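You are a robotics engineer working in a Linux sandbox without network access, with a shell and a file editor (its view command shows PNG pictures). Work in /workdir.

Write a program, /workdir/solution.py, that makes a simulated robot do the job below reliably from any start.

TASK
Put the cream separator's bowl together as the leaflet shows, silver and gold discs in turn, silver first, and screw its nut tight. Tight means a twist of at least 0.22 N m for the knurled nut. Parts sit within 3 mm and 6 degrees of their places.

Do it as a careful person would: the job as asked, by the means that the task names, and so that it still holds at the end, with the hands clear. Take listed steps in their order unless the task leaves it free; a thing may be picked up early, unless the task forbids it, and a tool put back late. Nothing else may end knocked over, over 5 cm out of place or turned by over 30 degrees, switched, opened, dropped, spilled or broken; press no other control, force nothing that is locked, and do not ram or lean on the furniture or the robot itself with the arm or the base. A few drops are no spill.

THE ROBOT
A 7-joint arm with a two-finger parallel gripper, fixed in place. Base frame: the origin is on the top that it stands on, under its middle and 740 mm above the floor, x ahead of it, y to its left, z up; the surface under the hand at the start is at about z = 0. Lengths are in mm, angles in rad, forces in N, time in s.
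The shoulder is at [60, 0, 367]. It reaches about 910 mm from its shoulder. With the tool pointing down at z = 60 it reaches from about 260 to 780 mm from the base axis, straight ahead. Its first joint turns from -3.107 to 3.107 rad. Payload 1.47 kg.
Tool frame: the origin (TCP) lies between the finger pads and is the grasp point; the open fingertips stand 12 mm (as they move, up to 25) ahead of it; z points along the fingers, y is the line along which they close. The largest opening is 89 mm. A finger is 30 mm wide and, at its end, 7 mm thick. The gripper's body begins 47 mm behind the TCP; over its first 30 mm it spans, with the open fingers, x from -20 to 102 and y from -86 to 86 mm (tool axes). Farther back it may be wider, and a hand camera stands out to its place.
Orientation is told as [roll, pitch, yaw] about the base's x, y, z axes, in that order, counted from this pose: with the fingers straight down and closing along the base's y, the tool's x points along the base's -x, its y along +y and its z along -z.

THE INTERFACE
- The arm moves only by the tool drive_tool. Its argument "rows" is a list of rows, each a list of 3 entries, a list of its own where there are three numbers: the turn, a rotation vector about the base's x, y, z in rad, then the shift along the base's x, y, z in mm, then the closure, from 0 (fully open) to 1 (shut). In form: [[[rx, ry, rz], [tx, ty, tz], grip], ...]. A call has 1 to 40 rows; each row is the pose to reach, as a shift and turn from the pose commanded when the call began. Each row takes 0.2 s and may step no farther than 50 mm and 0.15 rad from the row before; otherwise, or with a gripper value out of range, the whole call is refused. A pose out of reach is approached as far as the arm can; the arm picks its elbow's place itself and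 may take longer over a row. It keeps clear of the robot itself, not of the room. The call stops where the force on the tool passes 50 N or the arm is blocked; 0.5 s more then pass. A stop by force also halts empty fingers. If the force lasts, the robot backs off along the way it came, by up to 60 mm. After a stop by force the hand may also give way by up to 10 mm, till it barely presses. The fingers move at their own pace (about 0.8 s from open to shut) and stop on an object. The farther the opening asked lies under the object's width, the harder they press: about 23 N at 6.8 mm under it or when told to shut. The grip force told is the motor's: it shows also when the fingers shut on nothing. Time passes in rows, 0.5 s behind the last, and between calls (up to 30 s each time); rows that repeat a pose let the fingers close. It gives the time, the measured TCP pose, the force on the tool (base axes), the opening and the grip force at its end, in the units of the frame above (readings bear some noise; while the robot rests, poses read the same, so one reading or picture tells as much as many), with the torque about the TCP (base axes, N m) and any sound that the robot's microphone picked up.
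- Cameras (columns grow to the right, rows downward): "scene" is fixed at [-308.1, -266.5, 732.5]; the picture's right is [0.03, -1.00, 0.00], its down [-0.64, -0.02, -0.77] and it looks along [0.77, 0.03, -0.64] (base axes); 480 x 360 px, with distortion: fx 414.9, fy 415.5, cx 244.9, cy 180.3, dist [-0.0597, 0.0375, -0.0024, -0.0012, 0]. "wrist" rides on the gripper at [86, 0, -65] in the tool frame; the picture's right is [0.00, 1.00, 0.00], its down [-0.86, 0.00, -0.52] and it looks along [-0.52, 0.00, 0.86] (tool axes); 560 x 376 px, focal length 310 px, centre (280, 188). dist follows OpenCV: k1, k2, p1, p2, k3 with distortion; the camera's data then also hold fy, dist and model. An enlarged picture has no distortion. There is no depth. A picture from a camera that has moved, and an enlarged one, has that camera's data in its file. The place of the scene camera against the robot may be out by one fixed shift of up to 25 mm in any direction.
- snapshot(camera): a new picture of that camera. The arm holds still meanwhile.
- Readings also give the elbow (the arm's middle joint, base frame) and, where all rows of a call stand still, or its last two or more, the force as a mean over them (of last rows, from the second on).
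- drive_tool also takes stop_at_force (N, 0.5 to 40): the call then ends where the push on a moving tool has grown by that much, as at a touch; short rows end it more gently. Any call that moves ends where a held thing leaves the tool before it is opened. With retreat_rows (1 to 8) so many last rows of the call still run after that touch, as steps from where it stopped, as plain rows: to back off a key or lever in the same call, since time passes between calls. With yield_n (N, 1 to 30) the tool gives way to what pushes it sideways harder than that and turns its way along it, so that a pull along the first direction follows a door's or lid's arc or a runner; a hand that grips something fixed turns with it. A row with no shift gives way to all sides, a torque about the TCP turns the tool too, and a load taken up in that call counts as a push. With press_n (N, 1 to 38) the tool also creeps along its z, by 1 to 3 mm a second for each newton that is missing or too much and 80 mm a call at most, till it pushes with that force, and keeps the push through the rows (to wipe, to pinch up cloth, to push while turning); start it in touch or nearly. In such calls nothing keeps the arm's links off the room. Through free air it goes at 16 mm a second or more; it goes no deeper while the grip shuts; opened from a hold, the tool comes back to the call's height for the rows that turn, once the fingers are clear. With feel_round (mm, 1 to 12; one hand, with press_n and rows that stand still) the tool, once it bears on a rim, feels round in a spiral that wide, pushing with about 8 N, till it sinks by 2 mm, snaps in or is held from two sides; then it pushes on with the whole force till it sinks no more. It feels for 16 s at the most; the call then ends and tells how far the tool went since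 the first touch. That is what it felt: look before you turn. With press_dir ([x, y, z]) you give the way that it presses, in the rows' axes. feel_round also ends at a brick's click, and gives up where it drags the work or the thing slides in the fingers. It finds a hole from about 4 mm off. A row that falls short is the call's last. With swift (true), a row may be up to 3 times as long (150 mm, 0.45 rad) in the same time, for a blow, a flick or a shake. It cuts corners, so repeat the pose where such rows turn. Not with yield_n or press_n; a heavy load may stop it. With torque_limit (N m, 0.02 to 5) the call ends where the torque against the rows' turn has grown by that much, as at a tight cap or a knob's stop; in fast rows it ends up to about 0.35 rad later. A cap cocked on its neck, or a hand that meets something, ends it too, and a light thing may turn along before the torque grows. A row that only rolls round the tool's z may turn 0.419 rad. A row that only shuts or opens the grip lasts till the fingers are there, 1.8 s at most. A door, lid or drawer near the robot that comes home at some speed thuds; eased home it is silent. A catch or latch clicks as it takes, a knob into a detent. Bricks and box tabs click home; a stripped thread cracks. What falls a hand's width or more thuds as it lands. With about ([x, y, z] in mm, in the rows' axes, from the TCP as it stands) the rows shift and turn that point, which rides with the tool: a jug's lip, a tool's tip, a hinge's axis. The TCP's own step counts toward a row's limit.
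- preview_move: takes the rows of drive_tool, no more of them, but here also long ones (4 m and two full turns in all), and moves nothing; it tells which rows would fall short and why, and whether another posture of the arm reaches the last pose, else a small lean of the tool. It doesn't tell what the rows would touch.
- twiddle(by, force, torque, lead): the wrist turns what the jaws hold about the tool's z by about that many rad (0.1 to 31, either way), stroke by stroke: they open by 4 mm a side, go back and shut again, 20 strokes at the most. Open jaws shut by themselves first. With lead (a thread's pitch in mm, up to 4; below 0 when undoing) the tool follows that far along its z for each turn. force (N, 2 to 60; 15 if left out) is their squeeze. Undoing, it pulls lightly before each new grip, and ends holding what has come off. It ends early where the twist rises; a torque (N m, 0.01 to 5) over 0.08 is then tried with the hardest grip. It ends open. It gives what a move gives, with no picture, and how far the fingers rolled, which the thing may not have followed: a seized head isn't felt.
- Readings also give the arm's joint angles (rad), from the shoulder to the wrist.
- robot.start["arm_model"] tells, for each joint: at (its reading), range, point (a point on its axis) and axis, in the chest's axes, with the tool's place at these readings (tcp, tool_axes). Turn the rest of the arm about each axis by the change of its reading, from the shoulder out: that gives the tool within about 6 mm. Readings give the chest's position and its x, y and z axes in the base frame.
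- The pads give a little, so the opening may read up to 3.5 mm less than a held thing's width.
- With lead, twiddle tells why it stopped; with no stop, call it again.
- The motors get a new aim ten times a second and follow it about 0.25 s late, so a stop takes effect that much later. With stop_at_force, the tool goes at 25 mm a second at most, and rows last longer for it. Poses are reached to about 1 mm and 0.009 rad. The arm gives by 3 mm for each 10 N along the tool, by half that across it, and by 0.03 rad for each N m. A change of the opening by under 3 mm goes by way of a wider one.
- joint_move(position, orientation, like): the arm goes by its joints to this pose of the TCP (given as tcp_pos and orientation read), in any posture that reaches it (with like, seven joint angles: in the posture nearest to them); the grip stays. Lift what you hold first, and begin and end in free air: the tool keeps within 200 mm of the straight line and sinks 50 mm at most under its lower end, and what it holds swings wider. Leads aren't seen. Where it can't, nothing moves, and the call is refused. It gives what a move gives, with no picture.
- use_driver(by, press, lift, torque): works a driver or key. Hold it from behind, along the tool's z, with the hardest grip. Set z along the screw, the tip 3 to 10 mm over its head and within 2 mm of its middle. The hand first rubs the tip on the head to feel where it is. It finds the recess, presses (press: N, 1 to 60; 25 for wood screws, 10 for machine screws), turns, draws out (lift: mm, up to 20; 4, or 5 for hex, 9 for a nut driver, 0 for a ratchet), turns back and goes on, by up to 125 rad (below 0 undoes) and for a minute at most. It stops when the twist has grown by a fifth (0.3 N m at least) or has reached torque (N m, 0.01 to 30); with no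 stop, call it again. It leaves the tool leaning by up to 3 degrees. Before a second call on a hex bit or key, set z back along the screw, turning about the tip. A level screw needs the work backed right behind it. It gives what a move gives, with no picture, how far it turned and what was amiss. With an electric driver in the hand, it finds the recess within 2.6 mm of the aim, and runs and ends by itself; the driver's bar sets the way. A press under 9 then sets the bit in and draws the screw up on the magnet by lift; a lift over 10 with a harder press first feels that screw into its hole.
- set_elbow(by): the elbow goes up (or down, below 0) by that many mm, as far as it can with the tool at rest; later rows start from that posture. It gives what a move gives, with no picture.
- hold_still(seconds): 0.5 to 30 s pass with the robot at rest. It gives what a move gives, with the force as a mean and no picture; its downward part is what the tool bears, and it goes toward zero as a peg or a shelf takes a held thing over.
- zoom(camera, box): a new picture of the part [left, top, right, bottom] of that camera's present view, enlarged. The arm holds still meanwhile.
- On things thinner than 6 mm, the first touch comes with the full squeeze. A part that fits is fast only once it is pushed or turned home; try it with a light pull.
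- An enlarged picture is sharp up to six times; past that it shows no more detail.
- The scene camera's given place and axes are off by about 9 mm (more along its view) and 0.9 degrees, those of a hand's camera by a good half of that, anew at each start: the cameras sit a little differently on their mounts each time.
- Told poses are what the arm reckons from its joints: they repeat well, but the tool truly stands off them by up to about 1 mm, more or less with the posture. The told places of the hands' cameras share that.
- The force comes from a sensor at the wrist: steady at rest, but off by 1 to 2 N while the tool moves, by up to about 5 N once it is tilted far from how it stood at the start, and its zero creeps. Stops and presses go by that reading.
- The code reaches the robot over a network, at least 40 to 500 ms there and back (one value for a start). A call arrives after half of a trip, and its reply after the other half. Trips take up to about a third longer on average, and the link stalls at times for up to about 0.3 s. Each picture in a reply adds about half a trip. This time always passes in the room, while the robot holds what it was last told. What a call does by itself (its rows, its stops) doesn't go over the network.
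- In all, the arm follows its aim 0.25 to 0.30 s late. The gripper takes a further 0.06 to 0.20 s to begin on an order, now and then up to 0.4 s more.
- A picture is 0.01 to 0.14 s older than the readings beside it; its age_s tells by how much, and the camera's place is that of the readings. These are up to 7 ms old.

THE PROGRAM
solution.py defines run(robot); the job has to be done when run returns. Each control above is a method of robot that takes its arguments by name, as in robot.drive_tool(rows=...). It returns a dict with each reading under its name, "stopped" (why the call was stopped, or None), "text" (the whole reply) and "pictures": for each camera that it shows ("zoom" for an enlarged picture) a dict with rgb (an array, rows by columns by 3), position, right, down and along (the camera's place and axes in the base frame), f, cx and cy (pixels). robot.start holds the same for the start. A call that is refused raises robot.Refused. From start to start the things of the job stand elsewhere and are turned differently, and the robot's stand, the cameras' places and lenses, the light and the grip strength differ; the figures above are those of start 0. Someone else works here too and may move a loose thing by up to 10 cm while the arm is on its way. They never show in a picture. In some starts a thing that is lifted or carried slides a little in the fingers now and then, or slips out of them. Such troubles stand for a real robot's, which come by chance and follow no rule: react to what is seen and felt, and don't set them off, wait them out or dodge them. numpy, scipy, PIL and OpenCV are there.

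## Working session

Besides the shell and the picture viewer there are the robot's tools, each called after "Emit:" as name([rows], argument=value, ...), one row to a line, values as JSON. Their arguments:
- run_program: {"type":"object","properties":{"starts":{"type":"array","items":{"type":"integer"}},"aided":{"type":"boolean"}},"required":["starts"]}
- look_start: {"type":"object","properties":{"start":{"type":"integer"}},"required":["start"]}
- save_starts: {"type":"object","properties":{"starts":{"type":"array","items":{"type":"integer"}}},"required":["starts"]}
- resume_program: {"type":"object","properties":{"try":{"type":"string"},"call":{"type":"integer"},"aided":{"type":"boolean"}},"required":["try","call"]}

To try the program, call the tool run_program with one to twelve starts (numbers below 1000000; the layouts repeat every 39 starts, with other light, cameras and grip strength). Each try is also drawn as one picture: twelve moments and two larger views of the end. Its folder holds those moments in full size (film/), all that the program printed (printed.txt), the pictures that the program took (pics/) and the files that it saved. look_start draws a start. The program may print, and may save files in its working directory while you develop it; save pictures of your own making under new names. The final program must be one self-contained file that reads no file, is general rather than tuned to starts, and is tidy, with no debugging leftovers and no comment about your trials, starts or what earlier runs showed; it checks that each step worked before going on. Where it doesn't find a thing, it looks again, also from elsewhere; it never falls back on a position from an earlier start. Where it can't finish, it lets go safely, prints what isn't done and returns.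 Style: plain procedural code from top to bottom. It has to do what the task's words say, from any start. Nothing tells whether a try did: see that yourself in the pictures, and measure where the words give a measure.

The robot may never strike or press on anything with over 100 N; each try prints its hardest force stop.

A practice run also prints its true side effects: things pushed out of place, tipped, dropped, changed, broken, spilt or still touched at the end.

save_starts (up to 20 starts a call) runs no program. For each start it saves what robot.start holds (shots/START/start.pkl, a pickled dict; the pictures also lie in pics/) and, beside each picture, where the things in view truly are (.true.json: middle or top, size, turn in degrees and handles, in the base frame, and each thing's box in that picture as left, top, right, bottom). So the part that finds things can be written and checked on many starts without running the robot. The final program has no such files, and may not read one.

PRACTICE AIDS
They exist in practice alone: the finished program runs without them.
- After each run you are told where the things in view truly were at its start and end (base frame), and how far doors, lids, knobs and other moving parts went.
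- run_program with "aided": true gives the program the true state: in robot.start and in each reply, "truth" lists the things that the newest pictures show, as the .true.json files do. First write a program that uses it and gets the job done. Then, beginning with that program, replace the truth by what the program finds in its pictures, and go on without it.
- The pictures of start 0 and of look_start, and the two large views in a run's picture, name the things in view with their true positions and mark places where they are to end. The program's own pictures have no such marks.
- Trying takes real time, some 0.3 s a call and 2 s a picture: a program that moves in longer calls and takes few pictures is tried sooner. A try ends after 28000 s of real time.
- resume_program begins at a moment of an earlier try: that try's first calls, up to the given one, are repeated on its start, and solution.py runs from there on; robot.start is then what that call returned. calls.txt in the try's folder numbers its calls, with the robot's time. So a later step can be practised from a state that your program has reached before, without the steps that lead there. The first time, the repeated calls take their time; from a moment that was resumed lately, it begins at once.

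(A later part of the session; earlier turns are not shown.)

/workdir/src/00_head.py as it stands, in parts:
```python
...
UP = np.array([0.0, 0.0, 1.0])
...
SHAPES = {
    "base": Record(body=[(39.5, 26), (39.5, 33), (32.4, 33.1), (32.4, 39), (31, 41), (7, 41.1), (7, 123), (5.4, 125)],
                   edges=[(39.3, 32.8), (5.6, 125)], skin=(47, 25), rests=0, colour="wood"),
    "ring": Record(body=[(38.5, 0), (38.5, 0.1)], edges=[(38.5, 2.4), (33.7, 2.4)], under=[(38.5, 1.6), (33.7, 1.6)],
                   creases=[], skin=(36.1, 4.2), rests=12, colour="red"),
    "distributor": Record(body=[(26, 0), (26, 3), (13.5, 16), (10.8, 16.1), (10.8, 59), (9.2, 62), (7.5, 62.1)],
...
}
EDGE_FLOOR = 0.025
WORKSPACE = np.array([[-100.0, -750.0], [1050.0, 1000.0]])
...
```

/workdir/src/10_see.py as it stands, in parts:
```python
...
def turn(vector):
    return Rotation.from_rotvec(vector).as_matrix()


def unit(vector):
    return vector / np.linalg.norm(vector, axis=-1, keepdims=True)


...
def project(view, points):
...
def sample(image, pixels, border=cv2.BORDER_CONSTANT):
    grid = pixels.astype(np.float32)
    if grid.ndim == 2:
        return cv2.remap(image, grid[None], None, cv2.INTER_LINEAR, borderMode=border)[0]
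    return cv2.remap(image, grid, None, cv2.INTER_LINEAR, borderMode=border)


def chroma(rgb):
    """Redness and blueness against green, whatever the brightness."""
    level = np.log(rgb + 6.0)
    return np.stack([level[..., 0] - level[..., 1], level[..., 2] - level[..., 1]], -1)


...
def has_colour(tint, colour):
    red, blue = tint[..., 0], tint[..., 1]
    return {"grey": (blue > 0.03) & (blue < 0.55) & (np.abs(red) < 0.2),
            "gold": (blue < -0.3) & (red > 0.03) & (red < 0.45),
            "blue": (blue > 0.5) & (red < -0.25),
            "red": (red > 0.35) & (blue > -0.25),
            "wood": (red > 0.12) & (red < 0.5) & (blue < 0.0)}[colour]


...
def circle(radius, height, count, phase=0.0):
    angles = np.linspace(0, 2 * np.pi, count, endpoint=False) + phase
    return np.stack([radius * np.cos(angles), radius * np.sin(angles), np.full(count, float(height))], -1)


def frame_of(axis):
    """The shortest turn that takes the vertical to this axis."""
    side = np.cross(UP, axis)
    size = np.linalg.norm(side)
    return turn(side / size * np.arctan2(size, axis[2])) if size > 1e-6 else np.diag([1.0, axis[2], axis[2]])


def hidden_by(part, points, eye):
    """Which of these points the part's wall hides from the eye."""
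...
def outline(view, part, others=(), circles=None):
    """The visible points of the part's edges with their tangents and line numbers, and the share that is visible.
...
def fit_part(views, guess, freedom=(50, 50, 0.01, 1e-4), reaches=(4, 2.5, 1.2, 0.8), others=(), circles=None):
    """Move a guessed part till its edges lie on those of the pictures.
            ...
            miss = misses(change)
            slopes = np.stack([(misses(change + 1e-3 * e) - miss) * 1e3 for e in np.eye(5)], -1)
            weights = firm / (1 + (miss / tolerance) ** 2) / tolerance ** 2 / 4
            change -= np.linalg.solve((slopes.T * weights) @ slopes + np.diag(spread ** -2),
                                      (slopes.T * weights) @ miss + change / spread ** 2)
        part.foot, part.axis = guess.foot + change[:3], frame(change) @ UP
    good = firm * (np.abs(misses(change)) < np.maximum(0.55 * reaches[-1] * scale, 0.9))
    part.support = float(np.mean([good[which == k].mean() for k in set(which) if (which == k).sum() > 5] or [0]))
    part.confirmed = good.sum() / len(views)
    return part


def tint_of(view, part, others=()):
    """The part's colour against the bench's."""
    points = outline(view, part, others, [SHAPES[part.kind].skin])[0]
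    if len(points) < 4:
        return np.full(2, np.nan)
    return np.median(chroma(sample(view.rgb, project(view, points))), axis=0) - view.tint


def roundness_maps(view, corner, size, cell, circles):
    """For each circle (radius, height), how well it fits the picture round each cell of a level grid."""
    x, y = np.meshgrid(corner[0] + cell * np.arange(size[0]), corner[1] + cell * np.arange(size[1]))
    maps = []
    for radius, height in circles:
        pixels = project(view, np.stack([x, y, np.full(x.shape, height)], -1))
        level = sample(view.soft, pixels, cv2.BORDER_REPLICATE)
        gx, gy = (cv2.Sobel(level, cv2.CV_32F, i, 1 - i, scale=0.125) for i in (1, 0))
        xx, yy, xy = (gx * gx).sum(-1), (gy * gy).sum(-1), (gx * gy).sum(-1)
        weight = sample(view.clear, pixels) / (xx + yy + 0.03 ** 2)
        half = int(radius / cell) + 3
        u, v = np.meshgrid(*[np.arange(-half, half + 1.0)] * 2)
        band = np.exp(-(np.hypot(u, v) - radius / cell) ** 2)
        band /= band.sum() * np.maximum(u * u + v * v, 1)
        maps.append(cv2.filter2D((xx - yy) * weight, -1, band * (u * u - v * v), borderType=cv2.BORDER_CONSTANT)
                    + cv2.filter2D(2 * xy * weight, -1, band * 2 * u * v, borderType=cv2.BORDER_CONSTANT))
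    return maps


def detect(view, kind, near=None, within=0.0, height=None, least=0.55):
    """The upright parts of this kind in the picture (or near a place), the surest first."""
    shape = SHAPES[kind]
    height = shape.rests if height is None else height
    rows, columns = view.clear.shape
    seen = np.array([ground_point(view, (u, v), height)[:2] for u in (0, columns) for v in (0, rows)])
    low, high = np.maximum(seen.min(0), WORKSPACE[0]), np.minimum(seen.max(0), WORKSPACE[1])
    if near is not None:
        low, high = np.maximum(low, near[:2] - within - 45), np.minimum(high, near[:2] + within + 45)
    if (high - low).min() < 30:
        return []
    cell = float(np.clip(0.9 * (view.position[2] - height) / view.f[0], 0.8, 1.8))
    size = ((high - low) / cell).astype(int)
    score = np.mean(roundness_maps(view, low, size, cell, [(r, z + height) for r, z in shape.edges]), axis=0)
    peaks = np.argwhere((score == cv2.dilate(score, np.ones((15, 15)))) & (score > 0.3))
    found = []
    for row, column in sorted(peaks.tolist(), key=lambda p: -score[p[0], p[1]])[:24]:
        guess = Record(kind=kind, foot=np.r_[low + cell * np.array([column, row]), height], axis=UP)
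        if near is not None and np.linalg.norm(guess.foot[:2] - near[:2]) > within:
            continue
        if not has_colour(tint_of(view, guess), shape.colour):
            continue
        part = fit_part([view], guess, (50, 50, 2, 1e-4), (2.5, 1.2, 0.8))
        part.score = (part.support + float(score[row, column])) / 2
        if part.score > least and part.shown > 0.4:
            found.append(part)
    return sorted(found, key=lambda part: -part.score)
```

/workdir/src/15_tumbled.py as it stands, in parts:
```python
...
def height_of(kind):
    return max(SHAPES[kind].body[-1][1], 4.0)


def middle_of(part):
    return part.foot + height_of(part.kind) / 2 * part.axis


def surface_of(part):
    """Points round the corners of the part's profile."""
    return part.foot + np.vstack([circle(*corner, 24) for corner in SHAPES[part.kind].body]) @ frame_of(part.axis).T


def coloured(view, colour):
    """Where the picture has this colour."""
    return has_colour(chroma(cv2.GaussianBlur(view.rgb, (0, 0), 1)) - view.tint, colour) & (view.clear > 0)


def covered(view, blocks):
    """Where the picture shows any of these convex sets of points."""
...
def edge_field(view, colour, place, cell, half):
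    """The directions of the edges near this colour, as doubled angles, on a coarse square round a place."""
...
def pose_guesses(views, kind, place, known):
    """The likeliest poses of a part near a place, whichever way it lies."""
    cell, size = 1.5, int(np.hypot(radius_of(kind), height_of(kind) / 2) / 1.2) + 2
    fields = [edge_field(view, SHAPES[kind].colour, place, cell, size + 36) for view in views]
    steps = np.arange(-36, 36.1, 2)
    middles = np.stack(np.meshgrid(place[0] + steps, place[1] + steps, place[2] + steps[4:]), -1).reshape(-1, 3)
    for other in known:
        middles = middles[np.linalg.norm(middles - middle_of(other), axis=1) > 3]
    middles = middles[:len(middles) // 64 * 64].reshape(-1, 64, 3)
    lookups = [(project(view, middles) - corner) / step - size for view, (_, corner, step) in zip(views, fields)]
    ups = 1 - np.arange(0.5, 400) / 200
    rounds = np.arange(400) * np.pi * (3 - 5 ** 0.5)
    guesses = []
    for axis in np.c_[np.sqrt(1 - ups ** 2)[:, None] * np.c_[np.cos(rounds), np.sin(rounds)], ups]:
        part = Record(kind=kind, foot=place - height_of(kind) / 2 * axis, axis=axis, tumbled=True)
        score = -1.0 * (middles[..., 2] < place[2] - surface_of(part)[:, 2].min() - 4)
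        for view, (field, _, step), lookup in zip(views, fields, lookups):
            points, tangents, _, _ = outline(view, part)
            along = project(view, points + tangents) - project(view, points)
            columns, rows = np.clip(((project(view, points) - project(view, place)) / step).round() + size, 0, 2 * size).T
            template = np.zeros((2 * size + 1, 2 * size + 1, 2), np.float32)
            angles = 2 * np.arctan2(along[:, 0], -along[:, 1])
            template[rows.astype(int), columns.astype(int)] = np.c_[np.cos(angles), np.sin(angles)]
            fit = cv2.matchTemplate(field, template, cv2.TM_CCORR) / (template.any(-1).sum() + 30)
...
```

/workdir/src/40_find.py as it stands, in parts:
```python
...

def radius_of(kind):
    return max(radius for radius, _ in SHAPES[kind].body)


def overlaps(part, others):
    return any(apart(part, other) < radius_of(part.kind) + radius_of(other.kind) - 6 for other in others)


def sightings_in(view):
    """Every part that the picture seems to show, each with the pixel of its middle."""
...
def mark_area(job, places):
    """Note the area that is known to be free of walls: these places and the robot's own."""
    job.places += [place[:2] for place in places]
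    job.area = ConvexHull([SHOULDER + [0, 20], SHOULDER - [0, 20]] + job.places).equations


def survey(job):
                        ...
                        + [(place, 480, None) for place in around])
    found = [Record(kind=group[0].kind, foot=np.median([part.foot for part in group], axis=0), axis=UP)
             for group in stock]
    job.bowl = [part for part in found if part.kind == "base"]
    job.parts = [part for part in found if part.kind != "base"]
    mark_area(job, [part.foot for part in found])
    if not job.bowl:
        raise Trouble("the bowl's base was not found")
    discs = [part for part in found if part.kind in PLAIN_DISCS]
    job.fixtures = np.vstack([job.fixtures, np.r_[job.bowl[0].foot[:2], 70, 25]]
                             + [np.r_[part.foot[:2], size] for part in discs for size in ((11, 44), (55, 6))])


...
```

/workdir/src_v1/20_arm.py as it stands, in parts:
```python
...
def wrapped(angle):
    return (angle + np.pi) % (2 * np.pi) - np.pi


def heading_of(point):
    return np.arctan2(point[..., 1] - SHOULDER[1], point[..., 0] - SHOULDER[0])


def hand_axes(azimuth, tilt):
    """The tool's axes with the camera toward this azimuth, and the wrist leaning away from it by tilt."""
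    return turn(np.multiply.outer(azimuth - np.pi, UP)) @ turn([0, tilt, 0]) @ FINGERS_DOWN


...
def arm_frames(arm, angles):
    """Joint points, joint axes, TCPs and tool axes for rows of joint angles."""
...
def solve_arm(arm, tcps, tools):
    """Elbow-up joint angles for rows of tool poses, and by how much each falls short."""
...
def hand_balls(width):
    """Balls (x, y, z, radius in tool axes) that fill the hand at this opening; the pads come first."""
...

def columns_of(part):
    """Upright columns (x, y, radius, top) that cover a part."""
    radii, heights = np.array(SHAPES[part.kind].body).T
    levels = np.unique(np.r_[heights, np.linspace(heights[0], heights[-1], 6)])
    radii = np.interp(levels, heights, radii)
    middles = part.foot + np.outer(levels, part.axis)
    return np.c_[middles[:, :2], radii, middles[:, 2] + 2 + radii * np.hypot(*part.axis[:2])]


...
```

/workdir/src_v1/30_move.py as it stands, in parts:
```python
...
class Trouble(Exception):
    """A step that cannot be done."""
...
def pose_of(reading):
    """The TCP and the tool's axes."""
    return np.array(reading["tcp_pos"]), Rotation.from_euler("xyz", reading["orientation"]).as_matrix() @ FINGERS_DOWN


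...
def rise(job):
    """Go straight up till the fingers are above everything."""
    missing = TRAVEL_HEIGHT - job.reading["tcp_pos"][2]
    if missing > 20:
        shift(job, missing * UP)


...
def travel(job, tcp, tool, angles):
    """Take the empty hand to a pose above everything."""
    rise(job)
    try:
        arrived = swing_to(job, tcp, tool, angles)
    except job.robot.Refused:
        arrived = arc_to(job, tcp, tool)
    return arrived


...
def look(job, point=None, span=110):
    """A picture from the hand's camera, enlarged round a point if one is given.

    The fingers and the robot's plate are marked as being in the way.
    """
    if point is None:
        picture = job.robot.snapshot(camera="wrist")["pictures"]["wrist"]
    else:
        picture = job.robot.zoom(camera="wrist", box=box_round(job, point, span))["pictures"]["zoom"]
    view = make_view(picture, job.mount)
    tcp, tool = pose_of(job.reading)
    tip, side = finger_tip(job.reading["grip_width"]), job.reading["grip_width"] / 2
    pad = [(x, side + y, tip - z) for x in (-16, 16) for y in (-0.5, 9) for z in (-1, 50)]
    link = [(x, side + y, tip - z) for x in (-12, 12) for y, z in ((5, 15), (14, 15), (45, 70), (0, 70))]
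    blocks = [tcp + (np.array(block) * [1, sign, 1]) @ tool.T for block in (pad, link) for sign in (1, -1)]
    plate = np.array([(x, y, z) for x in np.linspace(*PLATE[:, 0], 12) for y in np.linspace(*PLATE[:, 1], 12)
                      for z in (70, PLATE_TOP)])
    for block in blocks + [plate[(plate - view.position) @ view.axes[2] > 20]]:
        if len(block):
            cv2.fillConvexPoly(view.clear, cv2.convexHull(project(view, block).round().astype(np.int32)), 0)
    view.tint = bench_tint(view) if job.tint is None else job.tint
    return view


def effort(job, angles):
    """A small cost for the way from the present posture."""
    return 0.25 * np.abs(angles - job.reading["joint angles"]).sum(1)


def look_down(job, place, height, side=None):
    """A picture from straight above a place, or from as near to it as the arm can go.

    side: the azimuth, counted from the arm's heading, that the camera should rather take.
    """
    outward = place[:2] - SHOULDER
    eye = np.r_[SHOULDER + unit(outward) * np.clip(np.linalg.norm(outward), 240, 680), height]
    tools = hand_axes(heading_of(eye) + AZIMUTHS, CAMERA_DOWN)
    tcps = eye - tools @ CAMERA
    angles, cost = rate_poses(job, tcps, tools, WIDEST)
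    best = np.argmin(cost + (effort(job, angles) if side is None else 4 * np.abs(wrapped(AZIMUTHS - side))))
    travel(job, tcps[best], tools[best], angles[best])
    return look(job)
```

View /tmp/a.png

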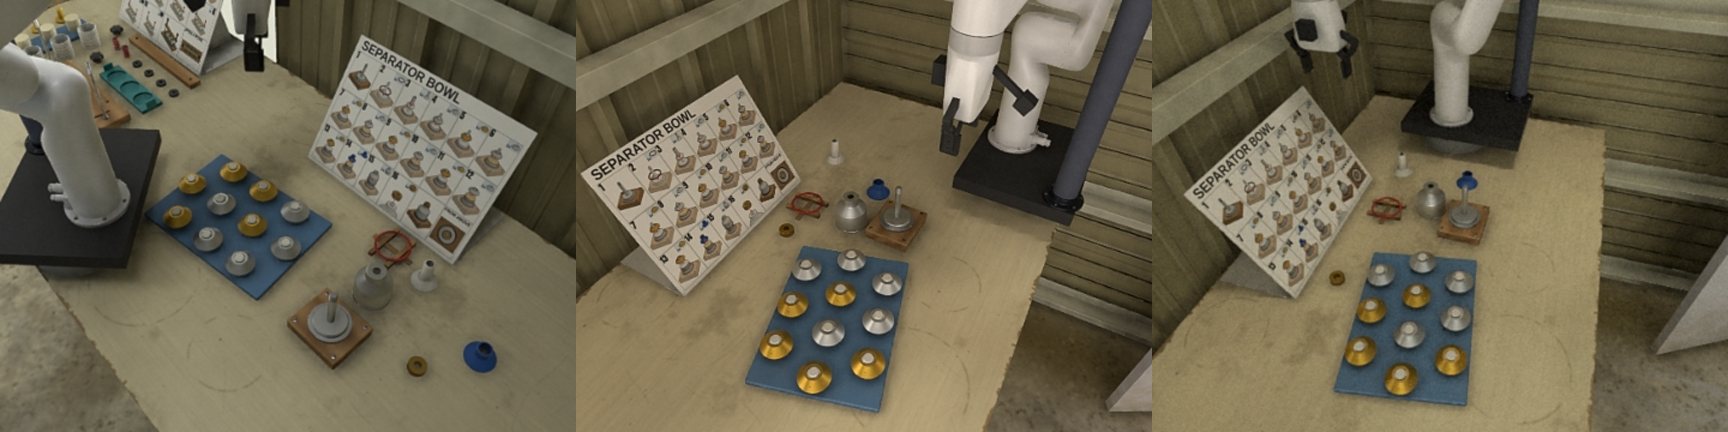

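```bash
cd /workdir; python3 - <<'E'
p='src/00_head.py'; s=open(p).read()
a=s.index('EDGE_FLOOR')
s=s[:a]+'''TWO_FACED = ("ring", "nut")
PLAIN_DISCS = ("silver disc", "gold disc")
ASSEMBLY = ["ring", "distributor", *PLAIN_DISCS * 5, "necked disc", "hood", "nut"]
SEATS = [33, 41] + [44 + 3.5 * k for k in range(11)] + [37, 118]
SPINDLE_TOP = 125.0
EDGE_FLOOR = 0.025

# The bench is mapped on a grid of square cells.
WORKSPACE = np.array([[-100.0, -750.0], [1050.0, 1000.0]])
CELL = 2.5
GROUND = np.dstack(np.meshgrid(*[np.arange(low, high, CELL) for low, high in WORKSPACE.T], 0.0)).astype(np.float32)

# The robot. Obstacles are boxes: x, y, two half widths, yaw, a radius that pads them, and their top.
SHOULDER = np.array([60.0, 0.0])
PLATE, PLATE_TOP = np.array([[-140.0, -125.0], [147.0, 215.0]]), 100.0
ROBOT_BOXES = [[*PLATE.mean(0), *np.ptp(PLATE, axis=0) / 2, 0, 0, PLATE_TOP],
               [*SHOULDER, 0, 0, 0, 70, 330], [-100, 170, 0, 0, 0, 35, 1200]]
FINGERS_DOWN = np.diag([-1.0, 1.0, -1.0])
CAMERA = np.array([86.0, 0.0, -65.0])
CAMERA_DOWN = 0.54  # the hand's tilt at which its camera looks straight down
MOUNT_SPREAD = np.array([5.0, 5.0, 5.0, 0.01, 0.01, 0.01])
WIDEST = 89.0
HAND_TILTS = np.array([-0.78, 1.2])  # farther than this the hand meets the bench
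AZIMUTHS = np.radians(np.arange(-175, 180, 10))
TRAVEL_HEIGHT = 190.0  # of the hand's lowest point
CARRY_HEIGHT = 142.0  # of the held part's lowest point
UNREACHABLE = 100.0

# Grasps for the way onto the spindle. The point of the part's axis at "level" over its foot comes to lie at
# x and y in the tool's axes, "depth" behind the fingertips. The hand leans by "tilt", so that the spindle passes
# between its body and its camera. The part is let go "falls" above its seat.
LEAN = 0.66
DISC_GRASP = Record(level=1, x=-6, ys=[0], depth=6, width=60, opening=76, release=72, tilt=LEAN, falls=7)
GRASPS = {
    "ring": Record(level=2, x=-8, ys=[-36, 36], depth=6, width=4, opening=22, release=14, tilt=LEAN, falls=14.5),
    "distributor": Record(level=50, x=0, ys=[0], depth=10, width=21.6, opening=48, release=40, tilt=LEAN, falls=0),
    "silver disc": DISC_GRASP,
    "gold disc": DISC_GRASP,
    "necked disc": Record(level=30, x=-4, ys=[0], depth=7, width=29, opening=52, release=45, tilt=LEAN, falls=0),
    "hood": Record(level=76.5, x=-4, ys=[0], depth=7, width=37.2, opening=60, release=55, tilt=LEAN, falls=0),
    "nut": Record(level=9, x=0, ys=[0], depth=5.5, width=33.5, opening=55, release=50, tilt=0.0, falls=0),
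}

# Where a part that lies awkwardly can be pinched, as (level, width, least and most tilt against its axis),
# and the most that it may lean when let go if it is to fall on its foot.
PINCHES = {
    "ring": [(2, 4, 0, 1.6)],
    "distributor": [(48, 21.6, 0, 1.9), (1.5, 52, 1.5, 3.2)],
    "silver disc": [(1, 60, 0, 3.2)],
    "gold disc": [(1, 60, 0, 3.2)],
    "necked disc": [(31, 29, 0, 1.7), (1, 60, 0, 3.2)],
    "hood": [(77, 37.2, 0, 1.7), (30, 72, 1.1, 2.1), (8, 72, 2.1, 3.2)],
    "nut": [(7, 33.5, 0, 1.8)],
}
RIGHTS_ITSELF = {"ring": 1.0, "distributor": 0.6, "silver disc": 1.3, "gold disc": 1.3, "necked disc": 1.0,
                 "hood": 0.5, "nut": 0.7}
'''
open(p,'w').write(s)

p='src/10_see.py'; s=open(p).read()
s=s.replace('(blue > 0.5) & (red < -0.25)','(blue > 0.54) & (red < -0.25)')
a=s.index('def tint_of'); b=s.index('def roundness_maps')
s=s[:a]+'''def shows_colour(views, part, others=()):
    """Whether the pictures have the part's colour where the part would be."""
    points = part.foot + circle(*SHAPES[part.kind].skin, 48) @ frame_of(part.axis).T
    tints = []
    for view in views:
        pixels = project(view, points)
        seen = sample(view.clear, pixels) > 0.99
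        for other in others:
            seen &= ~hidden_by(other, points, view.position)
        tints += list(chroma(sample(view.rgb, pixels))[seen] - view.tint)
    return len(tints) > 3 and bool(has_colour(np.median(tints, axis=0), SHAPES[part.kind].colour))


'''+s[b:]
s=s.replace('if not has_colour(tint_of(view, guess), shape.colour):','if not shows_colour([view], guess):')
s=s.replace("    part.confirmed = good.sum() / len(views)\n","")
open(p,'w').write(s)

p='src/15_tumbled.py'; s=open(p).read()
s=s.replace('''def middle_of(part):''','''def radius_of(kind):
    return max(radius for radius, _ in SHAPES[kind].body)


def reach_of(kind):
    return np.hypot(radius_of(kind), height_of(kind) / 2)


def middle_of(part):''')
s=s.replace('''    cell, size = 1.5, int(np.hypot(radius_of(kind), height_of(kind) / 2) / 1.2) + 2
    fields = [edge_field(view, SHAPES[kind].colour, place, cell, size + 36) for view in views]
    steps = np.arange(-36, 36.1, 2)
    middles = np.stack(np.meshgrid(place[0] + steps, place[1] + steps, place[2] + steps[4:]), -1).reshape(-1, 3)
    for other in known:
        middles = middles[np.linalg.norm(middles - middle_of(other), axis=1) > 3]
    middles = middles[:len(middles) // 64 * 64].reshape(-1, 64, 3)
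''','''    size = int(reach_of(kind) / 1.2) + 2
    fields = [edge_field(view, SHAPES[kind].colour, place, 1.5, size + 42) for view in views]
    steps = np.arange(-44, 44.1, 2)
    middles = (place + np.stack(np.meshgrid(steps, steps, steps[8:-4]), -1)).reshape(-1, len(steps), 3)
    taken = sum(np.linalg.norm(middles - middle_of(other), axis=-1) < 4.5 for other in known)
''')
s=s.replace("score = -1.0 * (middles[..., 2] < place[2] - surface_of(part)[:, 2].min() - 4)","score = -1.0 * (middles[..., 2] < place[2] - surface_of(part)[:, 2].min() - 4) - taken")
s+='''

def settled(part):
    """Take a two-faced part as face up, and one that is all but upright or on the bench as being so."""
    if part.kind in TWO_FACED and part.axis[2] < 0:
        part.foot, part.axis = part.foot + height_of(part.kind) * part.axis, -part.axis
    if abs(part.axis[2]) > 0.997:
        part.axis = np.sign(part.axis[2]) * UP
    lowest, rests = surface_of(part)[:, 2].min(), SHAPES[part.kind].rests
    if part.axis[2] == 1 and abs(lowest - rests - 1) < 4:
        part.foot[2], part.tumbled = rests, False
    elif lowest < 4.5:
        part.foot[2] -= lowest
    return part


def tumbled_in(views, kind, place, others):
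    """The part of this kind that the pictures show near a place, unless it is one of the others; or None."""
    known = [other for other in others if other.kind == kind]
    fits = [fit_part(views, guess, (20, 20, 20, 0.5), (5, 3, 2, 1.5), others)
            for guess in pose_guesses(views, kind, place, known)]
    fits = [part for part in fits if part.shown > 0.3 and surface_of(part)[:, 2].min() > -5
            and shows_colour(views, part, others)
            and all(np.linalg.norm(middle_of(part) - middle_of(other)) > 5 for other in known)]
    return max(fits, key=lambda part: part.support, default=None)
'''
open(p,'w').write(s)

p='src/20_arm.py'; s=open(p).read()
a=s.index('def columns_of')
s=s[:a]+'''def boxes_of(part):
    """Round columns that cover a part."""
    radii, heights = np.array(SHAPES[part.kind].body).T
    levels = np.linspace(heights[0], heights[-1], 6 + 6 * (heights[-1] > 50))
    levels = np.unique(np.r_[heights[:-1], levels].round())
    radii = np.interp(levels, heights, radii)
    middles = part.foot + np.outer(levels, part.axis)
    return np.c_[middles[:, :2], np.zeros((len(levels), 3)), radii, middles[:, 2] + 1 + radii * np.hypot(*part.axis[:2])]


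def obstacles(job, skip=()):
    standing = [part for part in job.parts + job.bowl if not any(part is other for other in skip)]
    return np.vstack([job.fixtures + job.rest] + [boxes_of(part) for part in standing])


def corner_gap(one, other):
    """The distance to a corner, from the distances to its two faces; below zero inside."""
    return np.hypot(np.maximum(one, 0), np.maximum(other, 0)) + np.minimum(np.maximum(one, other), 0)


def beside(points, boxes):
    """The level distance from each point to each box."""
    x, y = points[..., None, 0] - boxes[:, 0], points[..., None, 1] - boxes[:, 1]
    cos, sin = np.cos(boxes[:, 4]), np.sin(boxes[:, 4])
    return corner_gap(np.abs(x * cos + y * sin) - boxes[:, 2], np.abs(y * cos - x * sin) - boxes[:, 3]) - boxes[:, 5]


def beyond_area(job, points):
    return (points[..., :2] @ job.area[:, :2].T + job.area[:, 2]).max(-1)


def before_leaflet(job, points):
    return sample(job.leaflet, (points[..., :2] - WORKSPACE[0]) / CELL, cv2.BORDER_REPLICATE)


def crowding(job, balls, radii, boxes, may_touch_bench=0):
    """For rows of balls, a cost for their nearness to things, and how deep they would go into one.

    The leaflet leans away from its lower edge. Over what lies beyond the known area a funnel is kept free.
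    """
    height = balls[..., 2]
    near = (beside(balls.mean(1), boxes) < 260).any(0)
    things = corner_gap(beside(balls, boxes[near]), height[..., None] - boxes[near, 6])
    leaflet = 0.87 * (before_leaflet(job, balls) + 0.55 * np.minimum(height, 270)) + np.maximum(height - 270, 0)
    bench = height + 30 * (np.arange(len(radii)) < may_touch_bench)
    funnel = np.minimum(65 + 0.6 * height, 230) - beyond_area(job, balls)
    room = (np.dstack([funnel, leaflet, bench, things]) - radii[:, None]).min(1)
    depth = np.maximum(-room[:, 1:].min(1), 0)
    return np.linalg.norm(np.maximum(22 - room, 0) ** 2, axis=1) / 50 + 15 * (room.min(1) < 0) + 6 * depth, depth


def hand_crowding(job, tcps, tools, width, boxes):
    hand = hand_balls(width)
    return crowding(job, tcps[:, None] + hand[:, :3] @ tools.transpose(0, 2, 1), hand[:, 3], boxes, may_touch_bench=18)


def rate_arm(job, tcps, tools, boxes):
    """Joint angles for rows of tool poses and a cost for each: reach, the forearm's room, limits, easy postures."""
    angles, short = solve_arm(job.arm, tcps, tools)
    points, share = arm_frames(job.arm, angles)[0], np.linspace(0, 1, 6)[:, None]
    forearm = points[:, None, 5] * (1 - share) + points[:, None, 3] * share
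    margin = np.minimum(angles - job.arm.range[:, 0], job.arm.range[:, 1] - angles).min(1)
    cost = (UNREACHABLE * (short > 1) + short + crowding(job, forearm, np.full(6, 58), boxes)[0]
            + 20 * np.maximum(0.3 - margin, 0) + 6 * np.maximum(0.45 - angles[:, 5], 0)
            + 6 * np.maximum(0.9 - angles[:, 3], 0) + 6 * np.maximum(-0.5 - angles[:, 1], 0)
            + 2 * np.abs(angles[:, 2]) + 0.3 * np.abs(angles[:, 6]))
    return angles, cost


def rate_poses(job, tcps, tools, width, skip=()):
    """Joint angles and the whole cost for rows of tool poses."""
    boxes = obstacles(job, skip)
    angles, cost = rate_arm(job, tcps, tools, boxes)
    return angles, cost + hand_crowding(job, tcps, tools, width, boxes)[0]


def overhead(tcps, tools):
    """These TCPs, raised or lowered till the hand is just above everything."""
    hand = hand_balls(45)
    lowest = (tools[..., 2, :] @ hand[:, :3].T - hand[:, 3]).min(-1)
    return tcps * [1, 1, 0] + np.multiply.outer(TRAVEL_HEIGHT - lowest, UP)
'''
open(p,'w').write(s)

p='src/30_move.py'; s=open(p).read()
s=s.replace('''    """Go straight up till the fingers are above everything."""
    missing = TRAVEL_HEIGHT - job.reading["tcp_pos"][2]
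''','''    """Go straight up till the hand is above everything."""
    missing = overhead(*pose_of(job.reading))[2] - job.reading["tcp_pos"][2]
''')
s=s.replace('"""Take the empty hand to a pose above everything."""','"""Take the hand to a pose above everything."""')
a=s.index('    plate = np.array([(x, y, z)'); b=s.index('    view.tint = bench')
s=s[:a]+'''    plate = [(x, y, z) for x in np.linspace(*PLATE[:, 0], 12) for y in np.linspace(*PLATE[:, 1], 12) for z in (70, PLATE_TOP)]
    view.clear[covered(view, blocks + [np.array(plate)])] = 0
'''+s[b:]
a=s.index('def look_down')
s=s[:a]+'''def aim_camera(job, point, distance, tilt, side=None):
    """Turn the camera on a point from this far, with the hand at this tilt.

    side: the azimuth, counted from the arm's heading, that the camera should rather take.
    """
    tools = hand_axes(heading_of(point) + AZIMUTHS, tilt)
    tcps = point - tools @ (CAMERA + distance * np.array([-np.sin(CAMERA_DOWN), 0, np.cos(CAMERA_DOWN)]))
    angles, cost = rate_poses(job, tcps, tools, WIDEST)
    best = np.argmin(cost + (effort(job, angles) if side is None else 6 * np.abs(wrapped(AZIMUTHS - side))))
    travel(job, tcps[best], tools[best], angles[best])


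def look_down(job, place, height, side=None):
    """A picture from straight above a place, or from as near to it as the arm can go."""
    outward = place[:2] - SHOULDER
    point = np.r_[SHOULDER + unit(outward) * np.clip(np.linalg.norm(outward), 240, 680), 0]
    aim_camera(job, point, height, CAMERA_DOWN, side)
    return look(job)
'''
open(p,'w').write(s)

p='src/40_find.py'; s=open(p).read()
s=s.replace('''def radius_of(kind):
    return max(radius for radius, _ in SHAPES[kind].body)


''','')
s=s.replace('''def overlaps(''','''def round_about(job, place, skip=None):
    """The known parts near a place."""
    return [part for part in job.parts + job.bowl if part is not skip and np.linalg.norm(part.foot[:2] - place[:2]) < 150]


def forget(job, part):
    job.parts = [other for other in job.parts if other is not part]


def overlaps(''',1)
a=s.index('    discs = [part for part in found')
s=s[:a]+'''    job.perches = [part for part in found if SHAPES[part.kind].rests > 0]
    views += [look_down(job, part.foot, 520) for part in found if part.kind == "ring"]
    mark_leaflet(job, views)
    mark_fixtures(job, views)


def wood_yaw(view, middle, points):
    """The yaw at which these points round a middle lie best on wood, and how well they do."""
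    yaws = np.radians(np.arange(0, 180, 2))
    redness = np.clip(chroma(cv2.GaussianBlur(view.rgb, (0, 0), 1))[..., 0] - view.tint[0], 0, 0.2) * view.clear
    placings = middle + points @ turn(np.outer(yaws, UP)).transpose(0, 2, 1)
    scores = sample(redness.astype(np.float32), project(view, placings)).mean(1)
    return yaws[scores.argmax()], scores.max()


def mark_fixtures(job, views):
    """Note the base's block, the drying board and its pegs as obstacles."""
    base = job.bowl[0].foot
    view = min(views, key=lambda view: np.linalg.norm(view.position - base))
    yaw, _ = wood_yaw(view, base, np.vstack([circle(r, 25, 4, np.pi / 4 + k) for r in (54, 59) for k in (-0.1, 0, 0.1)]))
    job.fixtures.append([*base[:2], 49, 49, yaw, 0, 25])
    job.pegs = [part.foot[:2].copy() for part in job.parts if part.kind in PLAIN_DISCS]
    job.fixtures += [[*peg, 0, 0, 0, 12, 44] for peg in job.pegs]
    if len(job.pegs) > 2:
        middle, axes = np.mean(job.pegs, axis=0), np.linalg.eigh(np.cov(np.transpose(job.pegs)))[1]
        halves = np.abs((job.pegs - middle) @ axes).max(0) + 33
        job.fixtures.append([*middle, *halves, np.arctan2(axes[1, 0], axes[0, 0]), 0, 9])


def mark_rest(job, view, ring):
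    """Note the wooden rails that the ring lies on as obstacles."""
    along = np.arange(-44, 45, 4.0)
    bars = np.array([(x, y, 0) for x in along for y in (-23, 23)] + [(0, 1.1 * y, 0) for y in along])
    yaw, score = wood_yaw(view, ring.foot, bars[np.abs(np.linalg.norm(bars, axis=1) - 36) > 6])
    if score > 0.06:
        across = 23 * np.array([-np.sin(yaw), np.cos(yaw)])
        job.rest = [[*(ring.foot[:2] + side * across), *halves, yaw, 0, 12]
                    for side, halves in ((-1, (45, 4)), (1, (45, 4)), (0, (5, 50)))]


def unexplained(job, view, colour, height):
    """The cells of the bench, taken at this height, where a picture has this colour and no known thing."""
    blocks = [surface_of(part) for part in job.parts + job.bowl if colour == SHAPES[part.kind].colour]
    if colour == "grey":
        blocks += [np.r_[peg, 0] + np.vstack([circle(13, z, 12) for z in (8, 44)]) for peg in job.pegs]
        blocks += [surface_of(job.bowl[0])]
    known = cv2.dilate(covered(view, blocks).astype(np.uint8), np.ones((5, 5))) > 0
    return (sample((coloured(view, colour) & ~known).astype(np.float32), project(view, GROUND + height * UP)) > 0.5)


def mark_leaflet(job, views):
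    """Map the distance to the leaflet, which shows as a wide white patch."""
    paper = np.zeros(GROUND.shape[:2], np.uint8)
    for view in views:
        grey = cv2.morphologyEx(unexplained(job, view, "grey", 0).astype(np.uint8), cv2.MORPH_OPEN, np.ones((2, 2)))
        for patch in cv2.findContours(grey, cv2.RETR_EXTERNAL, cv2.CHAIN_APPROX_SIMPLE)[0]:
            hull = np.zeros_like(paper)
            cv2.fillConvexPoly(hull, cv2.convexHull(patch), 1) if cv2.contourArea(patch) * CELL ** 2 > 5000 else None
            cells = [((part.foot[:2] - WORKSPACE[0]) / CELL).astype(int) for part in job.parts + job.bowl]
            if not any(hull[row, column] for column, row in cells):
                paper |= hull
    outside, inside = (cv2.distanceTransform(mask, cv2.DIST_L2, 5) for mask in (1 - paper, paper))
    job.leaflet = CELL * np.minimum(outside - inside, 400)


def update_parts(job, view):
    """Bring the list of loose parts up to date with a picture, since someone may have moved one."""
    doubtful = []
    for part in job.parts:
        others = round_about(job, part.foot, part)
        if outline(view, part, others)[3] > 0.55 and not getattr(part, "tumbled", False):
            again = fit_part([view], part, (20, 20, 0.01, 1e-4), (3, 1.5, 0.8), others)
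            if again.support > 0.5 and shows_colour([view], again, others):
                part.foot = again.foot
            else:
                doubtful.append(part)
                print("   doubtful", part.kind, part.foot.round(), round(again.support, 2))  # DEBUG
    for part in doubtful:
        forget(job, part)
    seen = [part for kind in {part.kind for part in doubtful} for part in detect(view, kind)]
    for part in sorted(seen, key=lambda part: -part.score):
        known = sum(other.kind == part.kind for other in job.parts + job.bowl)
        if known < ASSEMBLY.count(part.kind) and not overlaps(part, job.parts + job.bowl):
            part.foot[2] = SHAPES[part.kind].rests
            job.parts.append(part)
            mark_area(job, [part.foot])


def examine(job, kind, place):
    """Look at a place from three sides. Returns the part of this kind that lies there, in any pose, or None."""
    for _ in range(2):
        views = []
        for side in (2.0, 0.0, -2.0):
            aim_camera(job, place, 300, 0.1, side)
            views.append(look(job, place, 2 * reach_of(kind) + 95))
        part = tumbled_in(views, kind, place, round_about(job, place))
        print("   examine", kind, place.round(), part and (middle_of(part).round(1), part.axis.round(2), round(part.support, 2)))  # DEBUG
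        if part is None or part.support < 0.4:
            return None
        if np.linalg.norm(middle_of(part) - place) < 32:
            break
        place = np.r_[middle_of(part)[:2], max(middle_of(part)[2], 20)]
    return settled(part) if part.support > (0.45 if kind == "hood" else 0.6) else None


def stray_spots(job, view, kind, near):
    """Places where a picture shows something new of this part's colour, the likeliest first."""
    colour, height = SHAPES[kind].colour, max(reach_of(kind) - 8, 20)
    cells = unexplained(job, view, colour, height) & (job.leaflet > 0)
    cells = cv2.morphologyEx(cells.astype(np.uint8), cv2.MORPH_OPEN, np.ones((1, 1) if colour == "red" else (3, 3)))
    cells = cv2.morphologyEx(cells, cv2.MORPH_CLOSE, np.ones((5, 5)))
    _, _, sizes, middles = cv2.connectedComponentsWithStats(cells)
    spots, areas = np.c_[WORKSPACE[0] + CELL * middles, np.full(len(middles), height)], sizes[:, 4] * CELL ** 2
    worth = np.sqrt(np.minimum(areas, 1500)) - np.linalg.norm(spots[:, :2] - near[:2], axis=1) / 15
    likely = (areas > 120) & (areas < 15000) & (beyond_area(job, spots) < 280)
    return [spots[k] for k in np.argsort(-worth) if likely[k]]


def search(job, kind, near):
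    """Look for a part that is not where it was: round a place first, then all over the bench."""
    ring = [near[:2] + 260 * direction[:2] for direction in circle(1, 0, 4, heading_of(near) + np.pi / 4)]
    tried = []
    for station in [near, near, job.bowl[0].foot] + ring + job.pegs[:1]:
        view = look_down(job, station, 500, (1.4, -1.4)[len(job.searched) % 2])
        job.searched.append(station)
        for spot in stray_spots(job, view, kind, near)[:3]:
            if all(np.linalg.norm(spot - other) > 25 for other in tried) and np.linalg.norm(spot[:2] - SHOULDER) < 860:
                tried.append(spot)
                part = examine(job, kind, spot)
                if part is not None:
                    return part
    raise Trouble(f"the {kind} was not found")
'''
s=s.replace('''    for station in [near, near, job.bowl[0].foot] + ring + job.pegs[:1]:
        view = look_down(job, station, 500, (1.4, -1.4)[len(job.searched) % 2])
        job.searched.append(station)
''','''    for number, station in enumerate([near, near, job.bowl[0].foot] + ring + job.pegs[:1]):
        view = look_down(job, station, 500, 1.4 * (-1) ** number)
''')
s=s.replace('''            hull = np.zeros_like(paper)
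            cv2.fillConvexPoly(hull, cv2.convexHull(patch), 1) if cv2.contourArea(patch) * CELL ** 2 > 5000 else None
            cells = [((part.foot[:2] - WORKSPACE[0]) / CELL).astype(int) for part in job.parts + job.bowl]
            if not any(hull[row, column] for column, row in cells):
                paper |= hull
''','''            hull = cv2.convexHull(patch)
            holds_part = any(cv2.pointPolygonTest(hull, cell.tolist(), False) > 0 for cell in cells)
            if cv2.contourArea(patch) * CELL ** 2 > 5000 and not holds_part:
                cv2.fillConvexPoly(paper, hull, 1)
''')
s=s.replace('''    paper = np.zeros(GROUND.shape[:2], np.uint8)
''','''    paper = np.zeros(GROUND.shape[:2], np.uint8)
    cells = [(part.foot[:2] - WORKSPACE[0]) / CELL for part in job.parts + job.bowl]
''')
s=s.replace('''    mark_leaflet(job, views)
    mark_fixtures(job, views)
''','''    mark_fixtures(job, views)
    mark_leaflet(job, views)
''')
s=s.replace("job.perches = [part for part in found if SHAPES[part.kind].rests > 0]","job.perches = [part.foot.copy() for part in found if SHAPES[part.kind].rests > 0]")
open(p,'w').write(s)
E
```

```text
(no output)
```

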